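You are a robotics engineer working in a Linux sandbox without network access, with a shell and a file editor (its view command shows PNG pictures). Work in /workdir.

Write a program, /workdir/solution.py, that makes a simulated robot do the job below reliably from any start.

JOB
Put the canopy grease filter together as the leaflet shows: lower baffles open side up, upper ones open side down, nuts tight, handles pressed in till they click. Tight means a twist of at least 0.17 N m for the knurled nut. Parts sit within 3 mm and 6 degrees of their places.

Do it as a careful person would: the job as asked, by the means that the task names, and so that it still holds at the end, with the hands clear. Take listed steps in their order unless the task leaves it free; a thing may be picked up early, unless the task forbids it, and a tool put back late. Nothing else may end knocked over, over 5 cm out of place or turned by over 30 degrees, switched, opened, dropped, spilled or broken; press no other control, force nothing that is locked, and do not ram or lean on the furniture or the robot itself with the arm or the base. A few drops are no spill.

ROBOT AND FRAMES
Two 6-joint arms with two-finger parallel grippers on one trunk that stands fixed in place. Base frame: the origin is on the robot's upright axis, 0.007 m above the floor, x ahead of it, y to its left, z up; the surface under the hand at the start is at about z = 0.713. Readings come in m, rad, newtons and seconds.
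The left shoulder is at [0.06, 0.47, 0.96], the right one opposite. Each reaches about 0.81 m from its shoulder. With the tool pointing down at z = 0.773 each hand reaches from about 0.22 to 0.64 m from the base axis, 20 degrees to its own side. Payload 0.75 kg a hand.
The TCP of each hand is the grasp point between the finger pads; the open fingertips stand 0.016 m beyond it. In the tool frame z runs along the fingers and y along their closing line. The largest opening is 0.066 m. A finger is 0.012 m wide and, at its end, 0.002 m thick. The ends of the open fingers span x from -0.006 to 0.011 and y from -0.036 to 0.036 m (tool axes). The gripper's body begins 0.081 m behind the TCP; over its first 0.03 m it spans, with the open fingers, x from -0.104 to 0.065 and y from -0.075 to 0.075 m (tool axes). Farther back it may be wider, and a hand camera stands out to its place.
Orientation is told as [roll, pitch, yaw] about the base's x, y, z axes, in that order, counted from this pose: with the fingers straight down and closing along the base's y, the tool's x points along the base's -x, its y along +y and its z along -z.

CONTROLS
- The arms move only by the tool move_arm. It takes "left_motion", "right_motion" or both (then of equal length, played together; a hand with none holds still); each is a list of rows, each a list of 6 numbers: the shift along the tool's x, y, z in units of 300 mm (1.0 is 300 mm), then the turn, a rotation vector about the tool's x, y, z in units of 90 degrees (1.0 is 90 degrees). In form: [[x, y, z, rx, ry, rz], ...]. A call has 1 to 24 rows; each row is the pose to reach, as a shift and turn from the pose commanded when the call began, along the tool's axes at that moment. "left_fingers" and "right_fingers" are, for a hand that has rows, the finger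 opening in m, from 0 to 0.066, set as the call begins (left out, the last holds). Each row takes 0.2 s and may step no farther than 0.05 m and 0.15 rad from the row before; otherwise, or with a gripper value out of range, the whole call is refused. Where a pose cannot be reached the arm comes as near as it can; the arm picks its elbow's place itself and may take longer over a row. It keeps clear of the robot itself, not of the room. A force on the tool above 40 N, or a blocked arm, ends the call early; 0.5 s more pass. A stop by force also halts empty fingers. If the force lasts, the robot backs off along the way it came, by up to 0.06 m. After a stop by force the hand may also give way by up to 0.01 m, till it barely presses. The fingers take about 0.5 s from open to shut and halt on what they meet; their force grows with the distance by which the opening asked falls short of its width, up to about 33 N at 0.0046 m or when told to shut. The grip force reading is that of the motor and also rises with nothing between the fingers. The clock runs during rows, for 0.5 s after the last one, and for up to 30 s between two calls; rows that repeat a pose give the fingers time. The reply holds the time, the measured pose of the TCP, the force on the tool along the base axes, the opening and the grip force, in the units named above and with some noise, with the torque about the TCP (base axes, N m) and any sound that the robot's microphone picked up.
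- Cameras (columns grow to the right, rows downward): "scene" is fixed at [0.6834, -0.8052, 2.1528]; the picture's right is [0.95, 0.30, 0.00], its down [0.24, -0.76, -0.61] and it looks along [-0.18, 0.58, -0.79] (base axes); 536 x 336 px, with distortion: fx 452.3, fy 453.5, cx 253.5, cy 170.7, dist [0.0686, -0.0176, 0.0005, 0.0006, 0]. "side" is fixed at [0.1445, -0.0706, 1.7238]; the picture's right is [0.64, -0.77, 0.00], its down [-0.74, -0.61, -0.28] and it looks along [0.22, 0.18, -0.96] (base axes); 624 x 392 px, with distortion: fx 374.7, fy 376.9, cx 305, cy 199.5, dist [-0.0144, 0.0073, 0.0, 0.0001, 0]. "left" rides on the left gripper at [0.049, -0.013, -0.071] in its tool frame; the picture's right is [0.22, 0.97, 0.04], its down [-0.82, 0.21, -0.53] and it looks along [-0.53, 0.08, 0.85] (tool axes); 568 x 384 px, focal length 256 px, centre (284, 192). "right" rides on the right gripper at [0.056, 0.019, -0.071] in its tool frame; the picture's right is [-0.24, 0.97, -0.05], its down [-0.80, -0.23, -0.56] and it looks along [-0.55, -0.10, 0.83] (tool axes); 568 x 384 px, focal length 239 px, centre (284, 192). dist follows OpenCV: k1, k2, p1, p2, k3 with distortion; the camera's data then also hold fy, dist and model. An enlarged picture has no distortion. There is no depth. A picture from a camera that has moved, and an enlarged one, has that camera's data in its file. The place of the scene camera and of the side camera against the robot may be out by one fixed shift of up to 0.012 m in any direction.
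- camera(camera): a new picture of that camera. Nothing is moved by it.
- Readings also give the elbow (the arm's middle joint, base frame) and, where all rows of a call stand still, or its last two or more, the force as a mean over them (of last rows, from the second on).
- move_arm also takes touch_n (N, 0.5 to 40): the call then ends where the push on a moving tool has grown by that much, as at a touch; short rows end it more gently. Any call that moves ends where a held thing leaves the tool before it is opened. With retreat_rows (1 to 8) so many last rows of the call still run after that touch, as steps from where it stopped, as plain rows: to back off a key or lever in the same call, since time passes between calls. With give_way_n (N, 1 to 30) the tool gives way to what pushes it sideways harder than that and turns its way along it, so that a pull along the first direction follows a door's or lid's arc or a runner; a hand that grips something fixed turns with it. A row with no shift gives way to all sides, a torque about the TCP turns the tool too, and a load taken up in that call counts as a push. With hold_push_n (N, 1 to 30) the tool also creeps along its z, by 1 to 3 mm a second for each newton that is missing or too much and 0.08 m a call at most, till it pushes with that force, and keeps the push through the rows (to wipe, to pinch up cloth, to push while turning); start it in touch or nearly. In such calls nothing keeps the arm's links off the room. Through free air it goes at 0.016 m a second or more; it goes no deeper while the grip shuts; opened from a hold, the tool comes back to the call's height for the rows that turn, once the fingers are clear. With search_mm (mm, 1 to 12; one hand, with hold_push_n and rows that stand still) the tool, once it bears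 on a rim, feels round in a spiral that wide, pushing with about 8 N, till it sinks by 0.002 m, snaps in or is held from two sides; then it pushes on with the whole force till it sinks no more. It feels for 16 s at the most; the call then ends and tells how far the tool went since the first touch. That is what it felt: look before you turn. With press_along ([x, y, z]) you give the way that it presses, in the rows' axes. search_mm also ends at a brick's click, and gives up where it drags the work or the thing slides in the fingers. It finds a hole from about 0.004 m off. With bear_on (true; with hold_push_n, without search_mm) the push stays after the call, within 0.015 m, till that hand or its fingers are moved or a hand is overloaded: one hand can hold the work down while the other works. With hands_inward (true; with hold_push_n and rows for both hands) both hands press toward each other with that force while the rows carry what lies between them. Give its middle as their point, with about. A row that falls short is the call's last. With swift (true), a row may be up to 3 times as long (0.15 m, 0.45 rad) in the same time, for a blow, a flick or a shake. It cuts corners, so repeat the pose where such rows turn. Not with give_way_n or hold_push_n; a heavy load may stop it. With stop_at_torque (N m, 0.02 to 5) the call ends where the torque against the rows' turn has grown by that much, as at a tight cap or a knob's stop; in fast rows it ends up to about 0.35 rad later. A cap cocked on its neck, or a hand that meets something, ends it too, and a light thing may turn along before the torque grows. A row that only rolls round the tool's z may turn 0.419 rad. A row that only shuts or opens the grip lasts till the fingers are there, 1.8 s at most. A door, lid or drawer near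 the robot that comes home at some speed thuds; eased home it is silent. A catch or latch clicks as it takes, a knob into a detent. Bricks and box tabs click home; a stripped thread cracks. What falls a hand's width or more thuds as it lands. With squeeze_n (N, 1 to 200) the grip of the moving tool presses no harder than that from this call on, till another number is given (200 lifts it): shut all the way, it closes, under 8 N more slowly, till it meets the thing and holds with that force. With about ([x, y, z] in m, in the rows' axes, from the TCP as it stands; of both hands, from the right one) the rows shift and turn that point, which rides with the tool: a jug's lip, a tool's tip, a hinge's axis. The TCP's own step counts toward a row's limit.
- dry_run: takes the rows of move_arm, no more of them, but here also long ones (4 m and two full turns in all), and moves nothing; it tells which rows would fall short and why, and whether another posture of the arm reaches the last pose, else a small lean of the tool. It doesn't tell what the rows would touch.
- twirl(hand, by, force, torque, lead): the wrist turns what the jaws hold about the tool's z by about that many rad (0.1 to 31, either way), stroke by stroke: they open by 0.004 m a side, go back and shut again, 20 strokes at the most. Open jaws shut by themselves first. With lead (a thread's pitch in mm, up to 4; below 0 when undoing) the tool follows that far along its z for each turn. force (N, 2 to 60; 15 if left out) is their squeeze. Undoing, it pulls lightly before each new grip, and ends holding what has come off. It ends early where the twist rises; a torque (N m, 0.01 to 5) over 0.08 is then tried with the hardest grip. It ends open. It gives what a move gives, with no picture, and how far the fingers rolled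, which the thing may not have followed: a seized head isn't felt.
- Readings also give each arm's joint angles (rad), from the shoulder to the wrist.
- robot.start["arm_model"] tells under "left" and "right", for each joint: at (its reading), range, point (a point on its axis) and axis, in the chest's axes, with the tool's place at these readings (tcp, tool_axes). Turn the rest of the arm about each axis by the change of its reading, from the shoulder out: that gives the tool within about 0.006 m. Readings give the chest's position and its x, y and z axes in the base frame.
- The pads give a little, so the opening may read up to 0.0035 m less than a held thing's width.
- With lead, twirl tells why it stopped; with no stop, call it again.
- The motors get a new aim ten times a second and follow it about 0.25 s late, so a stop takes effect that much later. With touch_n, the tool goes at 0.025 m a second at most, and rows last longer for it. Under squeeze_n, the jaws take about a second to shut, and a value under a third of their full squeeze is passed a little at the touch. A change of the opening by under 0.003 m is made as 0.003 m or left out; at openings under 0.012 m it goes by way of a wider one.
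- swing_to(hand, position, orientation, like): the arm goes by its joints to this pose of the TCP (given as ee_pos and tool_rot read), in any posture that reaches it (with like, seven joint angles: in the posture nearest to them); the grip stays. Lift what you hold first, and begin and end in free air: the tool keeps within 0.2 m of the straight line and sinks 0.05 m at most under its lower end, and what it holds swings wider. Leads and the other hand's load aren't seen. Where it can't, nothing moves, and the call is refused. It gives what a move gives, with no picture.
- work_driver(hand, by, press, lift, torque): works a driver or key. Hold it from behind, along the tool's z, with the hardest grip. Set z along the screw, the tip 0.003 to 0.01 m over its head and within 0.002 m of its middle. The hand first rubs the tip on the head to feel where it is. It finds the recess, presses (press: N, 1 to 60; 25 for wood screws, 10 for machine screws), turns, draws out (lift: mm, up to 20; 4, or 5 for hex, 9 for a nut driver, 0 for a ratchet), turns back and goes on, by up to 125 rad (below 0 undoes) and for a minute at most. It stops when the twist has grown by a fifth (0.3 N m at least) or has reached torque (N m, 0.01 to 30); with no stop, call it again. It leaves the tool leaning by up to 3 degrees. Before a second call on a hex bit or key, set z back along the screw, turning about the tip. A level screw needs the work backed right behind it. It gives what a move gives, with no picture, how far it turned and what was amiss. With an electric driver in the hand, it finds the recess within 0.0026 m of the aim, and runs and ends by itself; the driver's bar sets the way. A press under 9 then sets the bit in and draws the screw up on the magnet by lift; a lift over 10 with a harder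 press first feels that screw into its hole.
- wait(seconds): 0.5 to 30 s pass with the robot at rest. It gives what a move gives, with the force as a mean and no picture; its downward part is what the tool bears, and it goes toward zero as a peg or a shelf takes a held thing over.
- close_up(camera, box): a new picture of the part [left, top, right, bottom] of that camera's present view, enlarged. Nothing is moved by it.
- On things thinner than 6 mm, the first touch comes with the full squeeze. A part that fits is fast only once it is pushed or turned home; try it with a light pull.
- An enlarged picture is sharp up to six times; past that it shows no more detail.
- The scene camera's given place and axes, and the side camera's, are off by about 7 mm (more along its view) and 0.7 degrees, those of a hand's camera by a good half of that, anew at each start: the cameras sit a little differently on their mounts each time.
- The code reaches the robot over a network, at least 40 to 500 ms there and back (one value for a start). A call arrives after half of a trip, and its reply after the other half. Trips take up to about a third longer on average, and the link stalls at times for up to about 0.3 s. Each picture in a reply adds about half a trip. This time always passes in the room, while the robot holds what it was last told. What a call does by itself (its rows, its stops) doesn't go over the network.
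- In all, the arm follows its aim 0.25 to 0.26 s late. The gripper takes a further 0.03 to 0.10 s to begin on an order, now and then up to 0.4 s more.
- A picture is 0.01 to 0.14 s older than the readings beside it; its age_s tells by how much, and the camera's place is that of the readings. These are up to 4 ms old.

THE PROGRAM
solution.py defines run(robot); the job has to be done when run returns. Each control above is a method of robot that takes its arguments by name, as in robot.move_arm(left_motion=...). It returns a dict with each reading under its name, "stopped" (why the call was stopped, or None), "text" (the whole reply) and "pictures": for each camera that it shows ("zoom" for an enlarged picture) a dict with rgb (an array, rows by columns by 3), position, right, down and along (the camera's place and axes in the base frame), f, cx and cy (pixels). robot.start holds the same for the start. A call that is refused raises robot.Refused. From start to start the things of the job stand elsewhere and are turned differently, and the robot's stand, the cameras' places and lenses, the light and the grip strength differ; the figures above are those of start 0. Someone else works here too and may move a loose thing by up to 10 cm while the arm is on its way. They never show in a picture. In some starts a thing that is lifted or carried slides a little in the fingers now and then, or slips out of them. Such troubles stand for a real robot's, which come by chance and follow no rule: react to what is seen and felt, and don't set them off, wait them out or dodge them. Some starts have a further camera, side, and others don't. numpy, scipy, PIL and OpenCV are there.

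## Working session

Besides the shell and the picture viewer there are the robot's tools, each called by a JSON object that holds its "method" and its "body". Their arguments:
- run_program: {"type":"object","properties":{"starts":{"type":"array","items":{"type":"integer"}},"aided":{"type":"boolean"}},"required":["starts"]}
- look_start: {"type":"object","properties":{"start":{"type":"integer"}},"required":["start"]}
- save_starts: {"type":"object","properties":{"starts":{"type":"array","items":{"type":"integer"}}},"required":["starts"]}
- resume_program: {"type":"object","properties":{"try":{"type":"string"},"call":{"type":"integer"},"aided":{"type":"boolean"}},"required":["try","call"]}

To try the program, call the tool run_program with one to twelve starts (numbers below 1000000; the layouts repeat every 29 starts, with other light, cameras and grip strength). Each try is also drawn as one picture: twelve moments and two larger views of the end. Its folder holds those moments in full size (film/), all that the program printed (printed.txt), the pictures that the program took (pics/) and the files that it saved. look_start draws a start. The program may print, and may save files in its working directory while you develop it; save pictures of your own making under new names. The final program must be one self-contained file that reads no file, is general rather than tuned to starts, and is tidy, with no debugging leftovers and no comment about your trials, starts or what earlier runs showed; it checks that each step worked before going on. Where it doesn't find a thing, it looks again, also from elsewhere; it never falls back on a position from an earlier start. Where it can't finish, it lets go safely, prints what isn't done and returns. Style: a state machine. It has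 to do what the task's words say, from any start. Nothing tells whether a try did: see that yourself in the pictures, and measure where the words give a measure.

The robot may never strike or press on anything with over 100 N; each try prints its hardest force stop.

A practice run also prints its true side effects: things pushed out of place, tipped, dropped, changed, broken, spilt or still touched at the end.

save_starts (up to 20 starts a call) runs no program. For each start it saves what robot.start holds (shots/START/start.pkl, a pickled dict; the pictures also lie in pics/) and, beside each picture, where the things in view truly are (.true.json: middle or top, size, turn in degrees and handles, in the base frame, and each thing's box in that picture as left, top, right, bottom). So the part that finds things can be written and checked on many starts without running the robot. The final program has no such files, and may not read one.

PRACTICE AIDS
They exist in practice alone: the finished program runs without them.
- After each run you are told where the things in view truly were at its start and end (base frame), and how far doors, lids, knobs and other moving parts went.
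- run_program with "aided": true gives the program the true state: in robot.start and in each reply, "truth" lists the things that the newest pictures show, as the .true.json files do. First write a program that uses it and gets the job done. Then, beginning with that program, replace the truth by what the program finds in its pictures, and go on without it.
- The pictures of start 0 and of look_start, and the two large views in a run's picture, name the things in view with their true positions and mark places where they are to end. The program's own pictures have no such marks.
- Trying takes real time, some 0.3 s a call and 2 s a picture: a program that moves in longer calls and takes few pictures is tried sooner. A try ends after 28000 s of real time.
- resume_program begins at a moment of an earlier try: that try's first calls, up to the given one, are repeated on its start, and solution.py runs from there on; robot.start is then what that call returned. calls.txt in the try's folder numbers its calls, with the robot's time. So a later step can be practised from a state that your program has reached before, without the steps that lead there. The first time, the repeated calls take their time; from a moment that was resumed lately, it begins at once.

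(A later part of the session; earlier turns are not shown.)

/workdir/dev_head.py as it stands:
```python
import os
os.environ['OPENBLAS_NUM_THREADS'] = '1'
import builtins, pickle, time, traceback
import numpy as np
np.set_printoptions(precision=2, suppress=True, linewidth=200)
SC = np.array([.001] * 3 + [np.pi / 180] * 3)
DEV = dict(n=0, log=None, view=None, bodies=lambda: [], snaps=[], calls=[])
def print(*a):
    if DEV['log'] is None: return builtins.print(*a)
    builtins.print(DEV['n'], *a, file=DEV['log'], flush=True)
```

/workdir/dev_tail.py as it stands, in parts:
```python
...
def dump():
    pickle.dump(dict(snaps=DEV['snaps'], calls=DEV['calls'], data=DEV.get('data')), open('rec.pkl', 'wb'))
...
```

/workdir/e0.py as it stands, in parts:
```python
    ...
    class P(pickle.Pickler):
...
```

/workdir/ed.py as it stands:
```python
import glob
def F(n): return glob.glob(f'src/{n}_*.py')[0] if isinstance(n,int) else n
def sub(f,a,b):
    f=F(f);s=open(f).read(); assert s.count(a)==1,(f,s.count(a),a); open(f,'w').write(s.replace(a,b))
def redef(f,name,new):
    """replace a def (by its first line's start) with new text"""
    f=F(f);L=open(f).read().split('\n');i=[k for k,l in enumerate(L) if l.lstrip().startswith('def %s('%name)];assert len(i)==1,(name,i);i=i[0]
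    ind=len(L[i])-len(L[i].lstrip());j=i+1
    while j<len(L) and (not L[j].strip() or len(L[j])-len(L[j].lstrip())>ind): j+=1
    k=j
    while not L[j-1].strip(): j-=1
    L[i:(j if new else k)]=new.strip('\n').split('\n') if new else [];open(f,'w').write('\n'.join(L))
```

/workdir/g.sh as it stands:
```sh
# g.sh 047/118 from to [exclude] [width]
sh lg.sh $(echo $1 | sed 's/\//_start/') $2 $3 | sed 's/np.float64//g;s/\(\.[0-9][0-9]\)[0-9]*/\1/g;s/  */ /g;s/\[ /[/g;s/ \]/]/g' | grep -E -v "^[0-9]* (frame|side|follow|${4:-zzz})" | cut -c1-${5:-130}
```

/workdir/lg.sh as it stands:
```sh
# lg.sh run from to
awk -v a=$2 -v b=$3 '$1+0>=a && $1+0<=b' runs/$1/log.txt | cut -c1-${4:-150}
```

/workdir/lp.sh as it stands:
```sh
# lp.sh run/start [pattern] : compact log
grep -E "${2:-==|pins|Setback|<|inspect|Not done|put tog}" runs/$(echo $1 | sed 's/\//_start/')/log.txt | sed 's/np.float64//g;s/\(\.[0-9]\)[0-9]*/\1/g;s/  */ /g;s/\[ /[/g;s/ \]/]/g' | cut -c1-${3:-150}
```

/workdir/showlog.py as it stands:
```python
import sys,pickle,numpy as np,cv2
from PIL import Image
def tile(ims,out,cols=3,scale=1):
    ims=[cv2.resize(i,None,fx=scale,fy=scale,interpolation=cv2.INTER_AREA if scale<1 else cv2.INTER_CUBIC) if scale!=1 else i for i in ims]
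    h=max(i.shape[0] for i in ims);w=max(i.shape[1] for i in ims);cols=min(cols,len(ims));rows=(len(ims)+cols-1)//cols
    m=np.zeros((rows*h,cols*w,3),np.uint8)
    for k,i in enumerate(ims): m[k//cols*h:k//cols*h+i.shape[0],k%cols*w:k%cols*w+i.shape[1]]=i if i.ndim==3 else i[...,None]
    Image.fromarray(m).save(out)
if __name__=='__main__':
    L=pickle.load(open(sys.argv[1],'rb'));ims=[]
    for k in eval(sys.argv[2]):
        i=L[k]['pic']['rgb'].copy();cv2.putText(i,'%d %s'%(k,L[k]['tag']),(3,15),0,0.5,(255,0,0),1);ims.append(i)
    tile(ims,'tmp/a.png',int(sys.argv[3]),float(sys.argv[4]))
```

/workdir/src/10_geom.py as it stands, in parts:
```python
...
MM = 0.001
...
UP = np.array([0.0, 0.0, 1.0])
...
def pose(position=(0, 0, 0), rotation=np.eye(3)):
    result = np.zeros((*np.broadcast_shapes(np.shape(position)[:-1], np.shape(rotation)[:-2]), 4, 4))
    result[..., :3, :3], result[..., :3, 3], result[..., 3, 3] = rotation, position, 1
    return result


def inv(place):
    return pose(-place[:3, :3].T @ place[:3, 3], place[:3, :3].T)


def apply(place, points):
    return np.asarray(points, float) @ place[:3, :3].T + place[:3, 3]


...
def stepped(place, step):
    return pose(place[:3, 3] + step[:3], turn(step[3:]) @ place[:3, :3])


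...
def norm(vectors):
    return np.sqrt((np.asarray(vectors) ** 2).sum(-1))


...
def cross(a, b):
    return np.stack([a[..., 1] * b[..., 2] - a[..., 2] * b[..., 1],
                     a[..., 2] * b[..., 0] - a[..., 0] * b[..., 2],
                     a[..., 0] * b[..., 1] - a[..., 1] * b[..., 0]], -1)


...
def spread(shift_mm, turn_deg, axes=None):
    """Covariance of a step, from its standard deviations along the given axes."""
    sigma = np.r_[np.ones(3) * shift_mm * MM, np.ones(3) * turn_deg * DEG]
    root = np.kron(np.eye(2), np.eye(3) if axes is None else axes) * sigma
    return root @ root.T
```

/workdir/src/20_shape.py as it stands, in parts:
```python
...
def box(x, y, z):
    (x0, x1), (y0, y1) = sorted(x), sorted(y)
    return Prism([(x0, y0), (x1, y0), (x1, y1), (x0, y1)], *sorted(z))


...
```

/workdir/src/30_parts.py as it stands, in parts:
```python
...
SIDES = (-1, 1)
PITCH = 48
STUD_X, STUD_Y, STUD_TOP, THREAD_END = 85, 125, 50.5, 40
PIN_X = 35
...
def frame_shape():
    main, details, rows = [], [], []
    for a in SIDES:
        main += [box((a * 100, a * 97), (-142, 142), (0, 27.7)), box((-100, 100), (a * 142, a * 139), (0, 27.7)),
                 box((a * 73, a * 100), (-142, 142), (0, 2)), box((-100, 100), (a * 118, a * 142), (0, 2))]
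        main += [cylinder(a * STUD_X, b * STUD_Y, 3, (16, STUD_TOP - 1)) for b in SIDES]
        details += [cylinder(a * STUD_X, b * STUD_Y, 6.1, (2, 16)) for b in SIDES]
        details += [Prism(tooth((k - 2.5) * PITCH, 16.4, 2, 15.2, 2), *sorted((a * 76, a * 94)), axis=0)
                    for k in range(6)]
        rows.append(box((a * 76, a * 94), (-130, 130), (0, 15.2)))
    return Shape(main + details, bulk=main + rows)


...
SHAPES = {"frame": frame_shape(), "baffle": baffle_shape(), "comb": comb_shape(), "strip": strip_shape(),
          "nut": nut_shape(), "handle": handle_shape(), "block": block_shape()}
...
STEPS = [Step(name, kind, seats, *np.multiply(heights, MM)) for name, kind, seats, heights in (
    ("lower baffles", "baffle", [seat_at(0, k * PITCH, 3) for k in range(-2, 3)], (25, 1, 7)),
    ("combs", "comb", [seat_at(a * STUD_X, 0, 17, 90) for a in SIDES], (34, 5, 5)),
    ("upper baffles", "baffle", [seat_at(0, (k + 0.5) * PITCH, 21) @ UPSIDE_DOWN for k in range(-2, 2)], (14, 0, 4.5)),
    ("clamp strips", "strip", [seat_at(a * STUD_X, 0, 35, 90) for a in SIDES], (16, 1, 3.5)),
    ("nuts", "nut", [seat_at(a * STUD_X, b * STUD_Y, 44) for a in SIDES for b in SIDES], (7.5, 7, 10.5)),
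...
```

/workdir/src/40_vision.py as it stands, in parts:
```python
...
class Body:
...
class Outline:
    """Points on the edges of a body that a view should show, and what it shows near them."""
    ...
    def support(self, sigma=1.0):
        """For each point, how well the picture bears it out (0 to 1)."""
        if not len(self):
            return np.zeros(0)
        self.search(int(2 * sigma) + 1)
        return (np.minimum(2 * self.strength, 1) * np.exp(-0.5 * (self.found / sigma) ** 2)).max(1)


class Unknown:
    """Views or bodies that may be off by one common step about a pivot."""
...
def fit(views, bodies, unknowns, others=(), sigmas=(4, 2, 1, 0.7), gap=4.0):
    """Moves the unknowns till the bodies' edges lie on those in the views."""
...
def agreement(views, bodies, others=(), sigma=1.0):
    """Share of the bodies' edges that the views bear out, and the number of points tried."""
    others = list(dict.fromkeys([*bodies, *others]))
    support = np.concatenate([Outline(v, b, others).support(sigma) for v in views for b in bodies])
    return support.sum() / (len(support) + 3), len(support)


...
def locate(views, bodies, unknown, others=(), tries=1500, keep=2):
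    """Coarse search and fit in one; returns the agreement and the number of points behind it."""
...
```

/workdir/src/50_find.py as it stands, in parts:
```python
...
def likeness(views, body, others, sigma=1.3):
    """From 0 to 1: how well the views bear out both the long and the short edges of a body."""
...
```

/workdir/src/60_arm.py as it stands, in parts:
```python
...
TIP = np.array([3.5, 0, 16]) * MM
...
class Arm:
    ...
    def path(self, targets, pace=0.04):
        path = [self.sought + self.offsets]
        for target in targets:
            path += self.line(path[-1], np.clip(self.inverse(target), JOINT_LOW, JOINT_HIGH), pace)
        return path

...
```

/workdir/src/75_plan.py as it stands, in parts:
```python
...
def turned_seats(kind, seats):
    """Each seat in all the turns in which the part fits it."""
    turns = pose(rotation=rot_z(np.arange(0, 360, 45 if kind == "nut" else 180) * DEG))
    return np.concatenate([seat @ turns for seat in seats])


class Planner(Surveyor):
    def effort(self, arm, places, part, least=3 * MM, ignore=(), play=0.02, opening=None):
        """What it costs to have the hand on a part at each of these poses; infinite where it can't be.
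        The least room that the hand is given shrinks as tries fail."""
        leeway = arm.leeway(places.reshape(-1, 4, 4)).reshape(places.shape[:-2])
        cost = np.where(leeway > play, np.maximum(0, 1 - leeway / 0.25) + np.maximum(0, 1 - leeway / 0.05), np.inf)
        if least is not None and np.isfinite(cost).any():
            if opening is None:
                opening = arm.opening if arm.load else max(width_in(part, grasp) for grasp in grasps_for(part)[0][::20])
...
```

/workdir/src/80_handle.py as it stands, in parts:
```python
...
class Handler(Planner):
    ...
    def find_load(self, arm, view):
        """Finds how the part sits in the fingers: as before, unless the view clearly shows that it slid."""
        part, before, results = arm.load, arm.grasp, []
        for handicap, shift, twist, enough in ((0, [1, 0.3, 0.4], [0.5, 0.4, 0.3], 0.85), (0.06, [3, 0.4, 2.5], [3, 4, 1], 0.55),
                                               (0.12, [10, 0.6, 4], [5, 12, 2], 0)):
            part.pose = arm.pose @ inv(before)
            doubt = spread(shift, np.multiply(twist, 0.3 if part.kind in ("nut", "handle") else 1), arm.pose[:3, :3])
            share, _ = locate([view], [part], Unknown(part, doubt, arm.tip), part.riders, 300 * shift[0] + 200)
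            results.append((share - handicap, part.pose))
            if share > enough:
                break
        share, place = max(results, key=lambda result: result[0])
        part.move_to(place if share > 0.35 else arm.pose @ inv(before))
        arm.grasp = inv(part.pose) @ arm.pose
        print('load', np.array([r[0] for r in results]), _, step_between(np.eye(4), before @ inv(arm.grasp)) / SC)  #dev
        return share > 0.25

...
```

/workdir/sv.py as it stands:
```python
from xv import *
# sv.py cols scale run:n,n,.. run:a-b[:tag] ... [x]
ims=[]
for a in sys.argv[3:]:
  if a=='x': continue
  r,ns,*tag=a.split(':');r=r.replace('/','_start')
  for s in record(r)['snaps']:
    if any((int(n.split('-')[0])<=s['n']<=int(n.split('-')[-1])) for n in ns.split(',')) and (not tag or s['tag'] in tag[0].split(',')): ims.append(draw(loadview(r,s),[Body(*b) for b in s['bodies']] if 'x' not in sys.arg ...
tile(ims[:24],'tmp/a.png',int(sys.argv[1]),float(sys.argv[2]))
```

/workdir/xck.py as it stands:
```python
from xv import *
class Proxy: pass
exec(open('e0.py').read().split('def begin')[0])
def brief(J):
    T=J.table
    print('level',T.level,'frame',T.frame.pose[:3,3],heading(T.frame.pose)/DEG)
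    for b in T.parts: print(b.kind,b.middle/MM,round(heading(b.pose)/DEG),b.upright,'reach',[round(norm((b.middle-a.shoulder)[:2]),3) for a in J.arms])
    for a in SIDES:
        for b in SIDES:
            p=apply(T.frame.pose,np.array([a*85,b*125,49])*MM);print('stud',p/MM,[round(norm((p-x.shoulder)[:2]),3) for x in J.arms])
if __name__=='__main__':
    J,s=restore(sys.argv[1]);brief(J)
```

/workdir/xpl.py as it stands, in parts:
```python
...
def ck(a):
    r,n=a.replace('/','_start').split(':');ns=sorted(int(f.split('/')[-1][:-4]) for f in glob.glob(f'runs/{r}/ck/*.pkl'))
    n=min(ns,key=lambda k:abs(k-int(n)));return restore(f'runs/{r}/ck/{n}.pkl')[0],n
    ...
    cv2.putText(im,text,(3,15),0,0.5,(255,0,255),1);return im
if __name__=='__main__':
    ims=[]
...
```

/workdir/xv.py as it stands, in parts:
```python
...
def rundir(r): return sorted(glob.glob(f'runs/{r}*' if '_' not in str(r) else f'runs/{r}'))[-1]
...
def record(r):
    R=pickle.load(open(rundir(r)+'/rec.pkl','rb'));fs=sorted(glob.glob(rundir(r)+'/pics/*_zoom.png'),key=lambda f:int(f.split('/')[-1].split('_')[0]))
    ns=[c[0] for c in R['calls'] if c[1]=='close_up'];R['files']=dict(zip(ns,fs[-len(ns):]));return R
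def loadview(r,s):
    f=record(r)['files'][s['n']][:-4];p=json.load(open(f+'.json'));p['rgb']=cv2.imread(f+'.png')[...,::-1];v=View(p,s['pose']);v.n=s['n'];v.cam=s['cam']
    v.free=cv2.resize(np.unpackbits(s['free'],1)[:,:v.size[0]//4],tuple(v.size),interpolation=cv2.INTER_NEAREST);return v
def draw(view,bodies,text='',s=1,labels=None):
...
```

View /workdir/tmp/a.png

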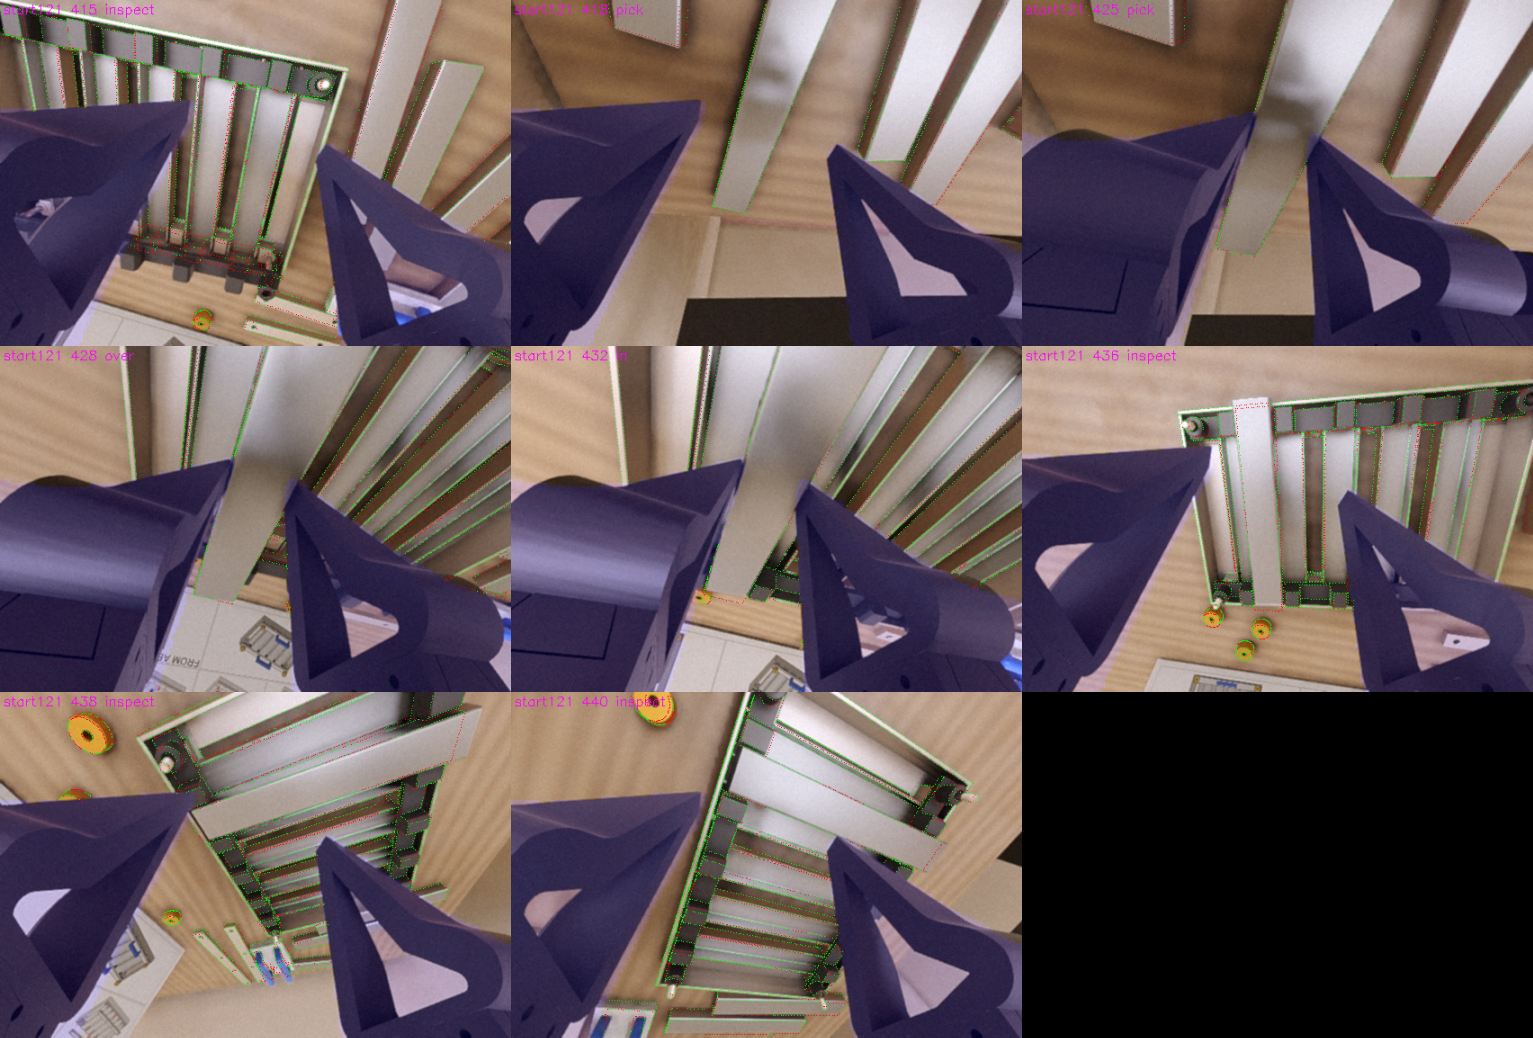

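```bash
cd /workdir; cat > xld.py <<'E'
from xv import *
def held(r):
    """(snap, index of held body, its pose as the previous snap had it)"""
    R=record(r);calls={c[0]:c for c in R['calls']};S=R['snaps'];out=[]
    width={}
    W={}
    for c in R['calls']:
        for a in ('left','right'):
            if a+'_grip_width' in c[3]: width[a]=(c[3][a+'_grip_width'],c[3][a+'_grip_force'])
        W[c[0]]=dict(width)
    for p,s in zip(S,S[1:]):
        if s['cam']!=p['cam'] or s['cam']=='fixed' or len(s['bodies'])!=len(p['bodies']): continue
        if W[s['n']][s['cam']][1]<15 or W[p['n']][s['cam']][1]<15: continue
        d=[norm(Body(*b).middle-apply(s['pose'],[0,0,.1])) for b in s['bodies']];k=int(np.argmin(d))
        if d[k]<.06: out.append((s,k,s['pose']@inv(p['pose'])@p['bodies'][k][1]))
    return out
E
cat > /tmp/a.py <<'E'
import sys; sys.path.insert(0,'.')
from xld import *
from xpl import ck
ims=[];N=0;res=[]
for st_ in (116,117,118,119,120,121,122,123,125,126,128):
    r=f'047_start{st_}';J,_=ck(f'047/{st_}:70');mount={a.name:a.mount for a in J.arms}
    for s,k,before in held(r):
        kind=s['bodies'][k][0]
        if kind not in('baffle','strip') or s['tag']=='past': continue
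        v=loadview(r,s);part=Body(kind,before);tool=v.pose@inv(mount[s['cam']]);out=[]
        for handicap, shift, twist in ((0, [1, 0.3, 0.4], [0.5, 0.4, 0.3]), (0.06, [3, 0.4, 2.5], [3, 4, 1]),(0.12, [10, 0.6, 4], [5, 12, 2])):
            part.pose=before
            share,_=locate([v],[part],Unknown(part,spread(shift,twist,tool[:3,:3]),apply(tool,TIP)),(),300*shift[0]+200)
            o=Outline(v,part,gap=2.);g=np.abs(part.shape.along[o.index,0])<.7
            out.append((share-handicap,o.support()[g].sum()/(g.sum()+2),g.sum(),(inv(before)@part.pose)[0,3]/MM,part.pose))
        res.append((r,s['n'],kind,s['tag'],out));N+=1
pickle.dump(res,open('tmp/ld.pkl','wb'));print(N)
E
time python /tmp/a.py; cat > /tmp/b.py <<'E'
import sys; sys.path.insert(0,'.')
from xld import *
res=pickle.load(open('tmp/ld.pkl','rb'));ims=[]
e0=np.array([o[0][1] for r,n,k,t,o in res if k=='baffle']);print(np.histogram(e0,np.arange(0,1.01,.1))[0])
for r,n,kind,tag,o in res:
    old=0 if o[0][0]>.85 else int(np.argmax([x[0] for x in (o[:2] if o[1][0]>.49 else o)]))
    new=int(np.argmax([x[0]+.2*x[1] for x in o]))
    if abs(o[old][3]-o[new][3])>1.5:
        print(r,n,kind,tag,old,new,[np.array(x[:4]) for x in o])
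        s=next(s for s in record(r)['snaps'] if s['n']==n);v=loadview(r,s)
        for k in (old,new): ims.append(draw(v,[Body(kind,o[k][4])],f'{r[9:]} {n} {k}')[:,130:430])
tile(ims[:32],'tmp/a.png',8,.8)
E
python /tmp/b.py
```

```text
407
[ 11  15   3  11  11  16  34  81 110   9]
047_start116 363 baffle in 0 2 [array([ 0.79,  0.36, 21.  , -0.44]), array([ 0.76,  0.36, 21.  ,  0.63]), array([ 0.73,  0.71, 21.  , -3.2 ])]
047_start117 304 baffle in 0 1 [array([ 0.79,  0.59, 29.  ,  0.76]), array([ 0.76,  0.86, 29.  ,  4.67]), array([ 0.71,  0.86, 29.  ,  5.33])]
047_start118 466 baffle in 0 1 [array([ 0.83,  0.39, 30.  , -0.66]), array([ 0.79,  0.74, 21.  , -2.88]), array([ 0.77,  0.78, 30.  ,  2.56])]
047_start121 432 baffle in 0 1 [array([ 0.75,  0.41, 30.  ,  0.23]), array([ 0.71,  0.63, 29.  , -3.45]), array([ 0.67,  0.62, 28.  , -5.68])]
047_start121 1154 baffle over 0 1 [array([ 0.72,  0.73, 30.  ,  0.61]), array([ 0.69,  0.88, 30.  ,  2.38]), array([ 0.63,  0.7 , 30.  ,  3.73])]
047_start122 185 baffle over 0 1 [array([ 0.76,  0.71, 37.  , -1.13]), array([ 0.75,  0.75, 37.  , -2.73]), array([ 0.61,  0.16, 37.  , -1.31])]
047_start122 190 baffle in 0 1 [array([ 0.67,  0.6 , 37.  , -0.38]), array([ 0.66,  0.79, 37.  ,  1.18]), array([ 0.57,  0.77, 37.  ,  2.74])]
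047_start123 388 baffle over 0 1 [array([ 0.84,  0.62, 21.  ,  0.04]), array([ 0.78,  0.89, 21.  , -3.22]), array([ 0.73,  0.9 , 21.  , -4.29])]
047_start128 487 baffle over 0 1 [array([ 0.73,  0.47, 21.  , -0.12]), array([ 0.73,  0.61, 21.  , -2.1 ]), array([ 0.69,  0.74, 21.  , -3.21])]
real	0m25.933s
user	0m25.322s
sys	0m0.285s
```

View /workdir/tmp/a.png

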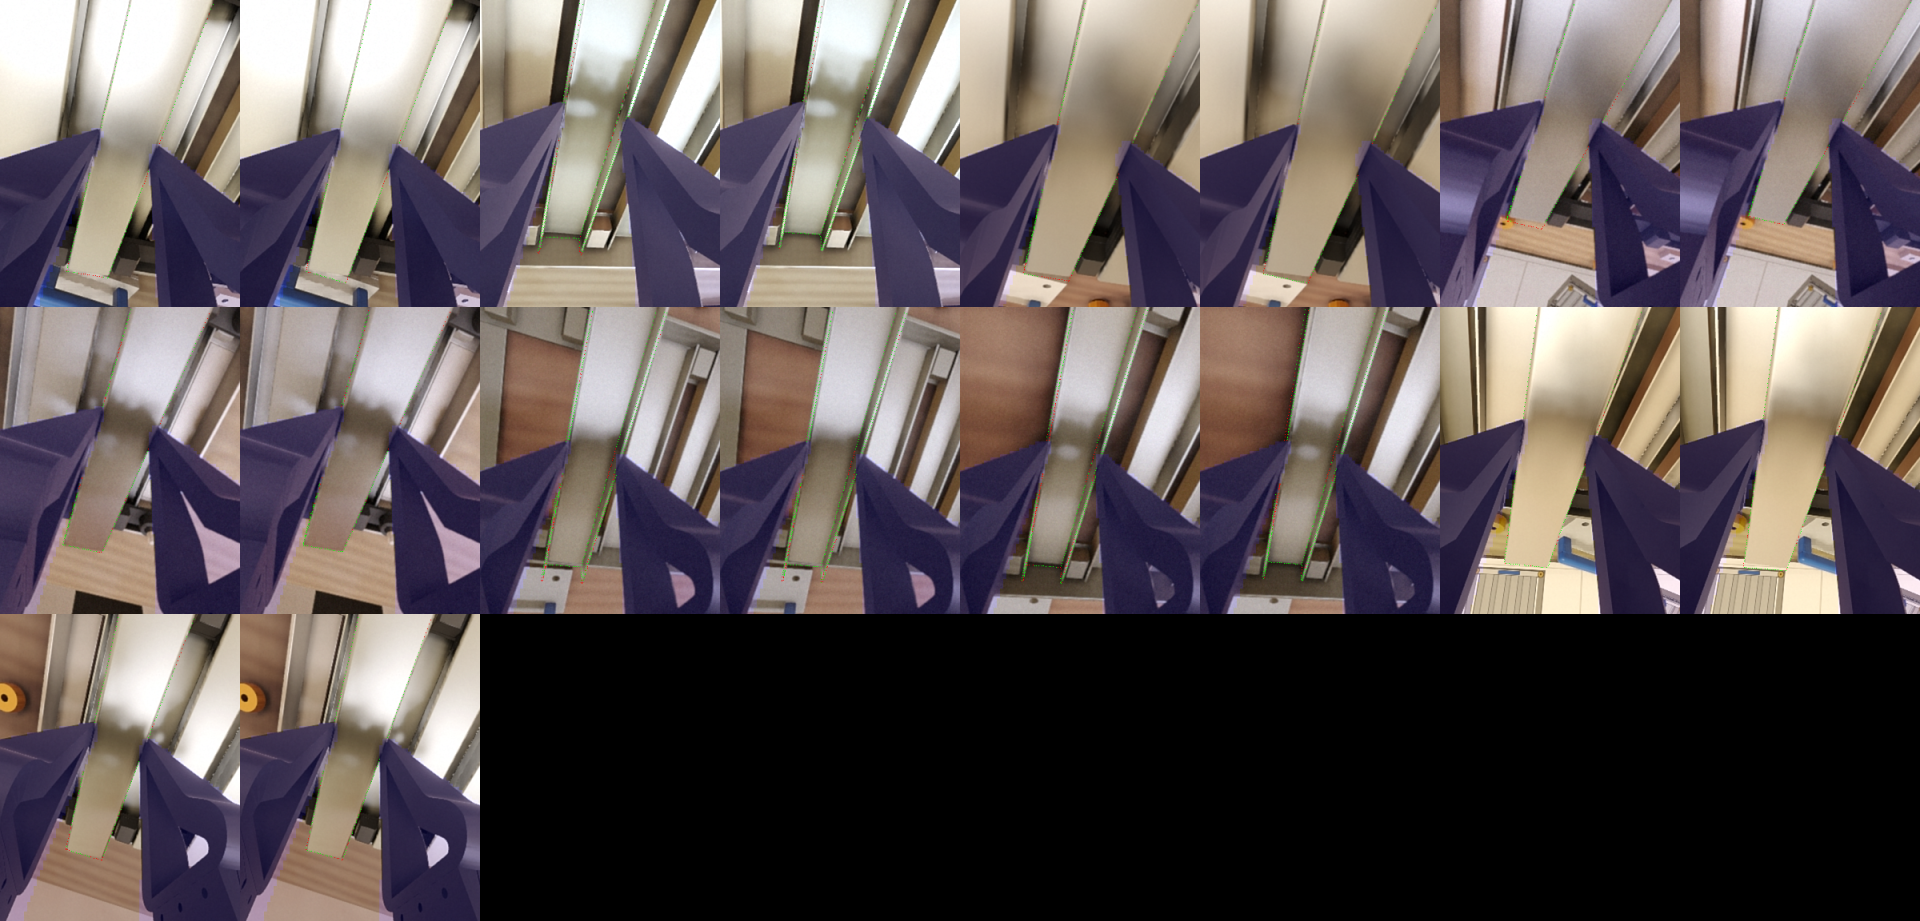

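```bash
cd /workdir; cat > /tmp/e.py <<'E'
import sys; sys.path.insert(0,'.')
from ed import *
sub(80,'''            results.append((share - handicap, part.pose))
            if share > enough:
                break
        share, place = max(results, key=lambda result: result[0])
        part.move_to''','''            ends = 0.35 * likeness([view], part, ()) if part.kind == "baffle" else 0
            results.append((share - handicap, ends, part.pose))
            if share > enough + 0.1 * (0 < ends < 0.26):
                break
        share, _, place = max(results, key=lambda result: result[0] + result[1])
        part.move_to''')
sub(80,'''            if share > enough + 0.1 * (0 < ends < 0.26):''','''            if share > enough:''')
sub(80,'''[0.5, 0.4, 0.3], 0.85)''','''[0.5, 0.4, 0.3], 0.9)''')
sub(75,'''class Planner(Surveyor):''','''def perches(step, seat):
    """The ways in which a part may lie over its seat: in it, with an end on the frame's wall, or held up by its guides."""
    length = 2 * SHAPES[step.kind].high[0]
    if step.kind == "baffle":
        rise = WALL * MM - apply(seat, SHAPES["baffle"].corners)[:, 2].min()
        ways = [(0, 0, 0)] + [(side * shift * MM, *(0, rise)[::side]) for side in SIDES for shift in range(2, 22, 3)]
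    elif step.kind == "nut":
        ways = [(0, height, height) for height in np.linspace(0, step.entry, 4)]
    else:
        heights = np.linspace(0, step.entry, int(step.entry / (6 * MM)) + 2)
        ways = [(0, *ends) for ends in itertools.product(heights, heights)]
    return [stepped(seat, np.r_[shift * seat[:3, 0] + (a + b) / 2 * UP, cross(seat[:3, 0], UP) * (b - a) / (length - abs(shift))])
            for shift, a, b in ways]


class Planner(Surveyor):''')
sub(30,'''STUD_X, STUD_Y, STUD_TOP, THREAD_END = 85, 125, 50.5, 40''','''WALL = 27.7
STUD_X, STUD_Y, STUD_TOP, THREAD_END = 85, 125, 50.5, 40''')
sub(30,'''(-142, 142), (0, 27.7)), box((-100, 100), (a * 142, a * 139), (0, 27.7))''','''(-142, 142), (0, WALL)), box((-100, 100), (a * 142, a * 139), (0, WALL))''')
E
python /tmp/e.py; cat > /tmp/a.py <<'E'
import sys; sys.path.insert(0,'.')
from xv import *
def insp(r):
    S=record(r)['snaps'];L=[l.split() for l in open(rundir(r)+'/log.txt') if ' inspect ' in l]
    for l in L:
        n,kind=int(l[0]),l[2];k=[s['n'] for s in S].index(n)
        if S[k]['tag']!='inspect': continue
        F=S[k]['bodies'][0][1];views=[]
        for s in S[k-2:k+1]:
            v=loadview(r,s);v.pose=F@inv(s['bodies'][0][1])@v.pose;views.append(v)
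        B=[Body(*b) for b in S[k]['bodies']];P=[Body(*b) for b in S[k-1]['bodies']];Fp=P[0].pose
        j=max((j for j in range(len(B)) if B[j].kind==kind and np.abs((inv(F)@B[j].pose)[:2,3]).max()<.13),key=lambda j:min(np.abs(inv(F)@B[j].pose-inv(Fp)@p.pose).max() for p in P))
        part=B[j];step=next(s for s in STEPS if s.kind==kind and (kind!='baffle' or (s.seats[0][2,2]>0)==part.upright))
        seat=min(turned_seats(kind,step.seats),key=lambda s:np.abs(inv(F)@part.pose-s).sum())
        yield l,views,B,part,step,seat
if __name__=='__main__':
  for st_ in sys.argv[1:]:
    for l,views,B,part,step,seat in insp(f'047_start{st_}'):
        t=time.time();out=[];F=B[0].pose;ends=np.outer(SIDES,[part.shape.high[0],0,0])
        for p in perches(step,seat):
            part.pose=F@p
            fit(views,[part],[Unknown(part,spread([0.8,0.6,0.4],[1,0.15,0.2],part.pose[:3,:3]))],B,(2.5,1.2),6.0)
            out.append((agreement(views,[part],B)[0],likeness(views,part,B,1.0),(apply(inv(F)@part.pose,ends)-apply(seat,ends))/MM))
        sc=np.array([(o[0]+o[1])/2 for o in out]);k=1+sc[1:].argmax()
        z=' '.join(l).split('[')[1].split(']')[0].split()
        if sc[0]-sc[k]<.12 or abs(float(z[2]))>2.5: print(st_,l[0],part.kind,l[3],z[2],z[5],'| seat %.2f %.2f'%out[0][:2],'alt %.2f %.2f'%out[k][:2],out[k][2][:,2].round(),'%.1f'%(time.time()-t))
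E
cp /tmp/a.py xin.py; (python xin.py 116 117 118 119 120 > tmp/o1 & python xin.py 121 122 123 125 126 128 > tmp/o2; wait); cat tmp/o1 tmp/o2
```

```text
116 152 baffle 0.68 -0.56 -0.23 | seat 0.61 0.67 alt 0.51 0.57 [-1. 24.] 0.5
116 195 baffle 0.66 -0.2 -0.58 | seat 0.62 0.71 alt 0.55 0.59 [-0. 24.] 0.6
116 288 comb 0.75 0.12 -0.17 | seat 0.75 0.76 alt 0.68 0.67 [ 3. -1.] 2.3
116 321 comb 0.82 -0.38 0.18 | seat 0.82 0.81 alt 0.72 0.72 [ 4. -1.] 1.8
116 371 baffle 0.72 -0.06 -0.19 | seat 0.72 0.77 alt 0.62 0.66 [ 6. -0.] 0.4
116 462 strip 0.54 -1.36 -2.06 | seat 0.51 0.39 alt 0.48 0.53 [4. 5.] 0.4
116 491 strip 0.73 7.67 6.94 | seat 0.45 0.30 alt 0.68 0.55 [7. 7.] 0.4
116 532 strip 0.5 -5.65 -6.63 | seat 0.52 0.39 alt 0.45 0.41 [ 4. -1.] 0.5
117 343 comb 0.43 0.25 10.57 | seat 0.34 0.34 alt 0.80 0.80 [24. 24.] 1.9
117 399 comb 0.78 0.18 0.05 | seat 0.78 0.78 alt 0.69 0.68 [ 4. -1.] 2.0
117 448 comb 0.74 -0.16 -0.11 | seat 0.74 0.73 alt 0.66 0.66 [ 3. -1.] 1.9
117 576 strip 0.88 4.91 0.37 | seat 0.67 0.64 alt 0.87 0.86 [5. 0.] 0.4
118 314 comb 0.74 0.1 -0.06 | seat 0.74 0.74 alt 0.68 0.67 [ 3. -1.] 2.1
118 376 comb 0.76 0.27 -0.46 | seat 0.76 0.77 alt 0.67 0.67 [ 3. -1.] 2.0
118 429 baffle 0.83 0.4 1.04 | seat 0.80 0.80 alt 0.70 0.67 [-0.  6.] 0.4
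118 451 baffle 0.67 0.39 0.22 | seat 0.66 0.69 alt 0.57 0.55 [ 5. -1.] 0.4
118 499 strip 0.66 -0.03 0.3 | seat 0.46 0.57 alt 0.55 0.53 [-0.  5.] 0.4
118 556 strip 0.85 -1.25 0.79 | seat 0.84 0.80 alt 0.80 0.71 [-1.  3.] 0.5
118 1780 handle 0.73 1.8 1.2 | seat 0.70 0.25 alt 0.67 0.23 [3. 0.] 0.2
119 468 comb 0.4 3.32 5.63 | seat 0.37 0.36 alt 0.79 0.78 [24. 24.] 1.9
119 513 comb 0.79 -0.01 -0.03 | seat 0.78 0.79 alt 0.70 0.69 [-1.  3.] 1.9
119 576 comb 0.82 -0.52 0.35 | seat 0.82 0.82 alt 0.76 0.75 [-1.  3.] 2.1
119 696 strip 0.71 -3.69 -4.67 | seat 0.65 0.65 alt 0.60 0.59 [ 4. -1.] 0.5
119 730 strip 0.8 5.02 0.98 | seat 0.70 0.61 alt 0.80 0.79 [5. 1.] 0.5
119 868 strip 0.79 4.78 5.14 | seat 0.55 0.40 alt 0.79 0.83 [5. 5.] 0.4
119 907 strip 0.7 2.08 1.89 | seat 0.63 0.67 alt 0.63 0.63 [4. 0.] 0.5
120 254 baffle 0.68 -1.01 -1.65 | seat 0.61 0.65 alt 0.51 0.52 [-0. 24.] 0.5
120 287 comb 0.74 -0.13 -0.52 | seat 0.74 0.75 alt 0.66 0.67 [ 3. -1.] 2.0
120 334 comb 0.79 0.33 0.63 | seat 0.78 0.78 alt 0.71 0.70 [-1.  4.] 2.0
120 358 baffle 0.79 0.98 -0.14 | seat 0.78 0.77 alt 0.67 0.65 [ 6. -1.] 0.4
120 380 baffle 0.72 0.64 0.64 | seat 0.70 0.69 alt 0.60 0.62 [-0.  6.] 0.4
120 454 strip 0.8 0.03 0.11 | seat 0.80 0.86 alt 0.71 0.74 [-1.  3.] 0.5
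120 523 strip 0.91 0.43 5.32 | seat 0.79 0.66 alt 0.91 0.91 [0. 5.] 0.5
120 541 strip 0.85 5.04 -0.32 | seat 0.74 0.64 alt 0.85 0.84 [ 5. -0.] 0.5
120 581 strip 0.84 5.99 0.87 | seat 0.71 0.68 alt 0.83 0.79 [6. 0.] 0.5
121 107 baffle 0.66 1.3 -0.67 | seat 0.64 0.63 alt 0.52 0.55 [-0. 24.] 0.5
121 355 comb 0.36 -2.7 -3.84 | seat 0.32 0.32 alt 0.73 0.73 [24. 24.] 1.9
121 415 comb 0.75 -0.15 -0.42 | seat 0.75 0.74 alt 0.64 0.63 [ 4. -1.] 2.0
121 440 baffle 0.64 6.16 0.06 | seat 0.52 0.48 alt 0.69 0.68 [7. 0.] 0.4
121 585 baffle 0.68 -1.15 -0.44 | seat 0.60 0.51 alt 0.47 0.45 [ 6. -1.] 0.4
121 863 baffle 0.68 6.07 -0.85 | seat 0.56 0.48 alt 0.73 0.73 [7. 0.] 0.4
122 284 comb 0.8 -0.07 -0.34 | seat 0.80 0.81 alt 0.71 0.70 [ 3. -1.] 2.0
122 329 comb 0.72 0.04 -0.31 | seat 0.72 0.72 alt 0.65 0.63 [ 3. -1.] 2.2
122 480 strip 0.71 3.35 1.67 | seat 0.68 0.72 alt 0.69 0.63 [0. 5.] 0.4
123 328 comb 0.79 -0.22 0.12 | seat 0.79 0.78 alt 0.71 0.69 [-1.  4.] 1.9
123 378 comb 0.76 0.2 -0.22 | seat 0.76 0.77 alt 0.69 0.68 [-1.  3.] 2.1
123 400 baffle 0.71 0.7 0.51 | seat 0.65 0.67 alt 0.56 0.55 [ 6. -0.] 0.4
123 447 baffle 0.82 0.7 7.07 | seat 0.49 0.33 alt 0.81 0.84 [1. 7.] 0.4
123 503 baffle 0.75 0.2 0.62 | seat 0.74 0.73 alt 0.67 0.64 [-0.  6.] 0.4
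123 557 strip 0.88 0.49 4.68 | seat 0.78 0.73 alt 0.87 0.88 [0. 5.] 0.4
123 598 strip 0.82 2.51 5.87 | seat 0.60 0.50 alt 0.78 0.67 [4. 5.] 0.5
123 635 strip 0.81 0.58 0.28 | seat 0.81 0.82 alt 0.75 0.67 [ 4. -0.] 0.5
125 331 comb 0.73 0.34 -0.04 | seat 0.73 0.73 alt 0.67 0.65 [ 3. -1.] 1.9
125 374 comb 0.74 -0.14 0.35 | seat 0.73 0.73 alt 0.65 0.64 [-1.  3.] 2.0
125 398 baffle 0.69 0.4 1.25 | seat 0.67 0.72 alt 0.64 0.65 [-0.  6.] 0.4
125 421 baffle 0.71 1.26 0.99 | seat 0.70 0.75 alt 0.61 0.61 [6. 0.] 0.4
125 472 baffle 0.71 0.29 0.18 | seat 0.70 0.70 alt 0.58 0.61 [ 6. -1.] 0.4
125 620 baffle 0.73 0.34 0.37 | seat 0.71 0.71 alt 0.60 0.60 [ 6. -0.] 0.4
125 647 strip 0.84 4.87 5.08 | seat 0.63 0.48 alt 0.84 0.84 [5. 5.] 0.4
125 687 strip 0.7 4.55 3.58 | seat 0.56 0.41 alt 0.68 0.70 [5. 5.] 0.4
125 728 strip 0.69 0.08 1.1 | seat 0.69 0.73 alt 0.68 0.58 [5. 0.] 0.5
126 294 comb 0.75 -0.21 0.02 | seat 0.75 0.75 alt 0.70 0.70 [ 2. -1.] 2.3
126 338 comb 0.78 0.11 -0.3 | seat 0.78 0.79 alt 0.73 0.73 [ 2. -1.] 2.0
126 456 strip 0.74 0.38 0.18 | seat 0.73 0.77 alt 0.62 0.64 [ 3. -0.] 0.5
128 282 baffle 0.66 0.12 0.43 | seat 0.65 0.63 alt 0.56 0.55 [24. -1.] 0.5
128 343 comb 0.64 -0.23 0.05 | seat 0.64 0.65 alt 0.56 0.57 [-1.  4.] 1.9
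128 409 comb 0.78 -0.39 -0.1 | seat 0.77 0.78 alt 0.70 0.70 [-1.  3.] 2.1
128 432 baffle 0.72 0.44 0.62 | seat 0.71 0.76 alt 0.64 0.62 [-0.  7.] 0.4
128 455 baffle 0.65 0.55 0.14 | seat 0.65 0.69 alt 0.58 0.59 [ 7. -0.] 0.4
128 477 baffle 0.78 0.43 0.35 | seat 0.77 0.73 alt 0.68 0.67 [-1.  6.] 0.4
128 596 strip 0.75 0.74 0.4 | seat 0.74 0.80 alt 0.65 0.66 [ 4. -0.] 0.4
```

```bash
cd /workdir; python sv.py 3 0.95 047/116:458-462:inspect 047/119:903-907:inspect 047/122:476-480:inspect 047/118:495-499:inspect; for a in "116 457 462" "119 902 907" "122 475 480" "118 494 499"; do set -- $a; sh g.sh 047/$1 $2 $3 | cut -c1-200; done
```

```text
462 inspect strip 0.54 759 [2.12 1.31 -1.36 2.12 1.31 -2.06] -1.9
462 == fetch clamp strips 2.3 left [0.55 0.48] [0. 0. 1.] [0. 0. -1.]
907 inspect strip 0.7 963 [-0.51 0.44 2.08 -0.35 0.44 1.89] 0.5
907 == fetch nuts 7.66 left [0.55 0.09] [0. 0. 3.] [-0.33 -0.09 -0.94]
480 inspect strip 0.71 802 [-0.03 -0.48 3.35 0.29 -0.48 1.67] 1.3
480 == fetch nuts 8.57 left [0.55 0.08] [0. 0. 3.74] [0.14 0.17 -0.98]
499 inspect strip 0.66 866 [0.15 -0.38 -0.03 0.97 -0.38 0.3] -0.8
499 == clear handle 1.83
```

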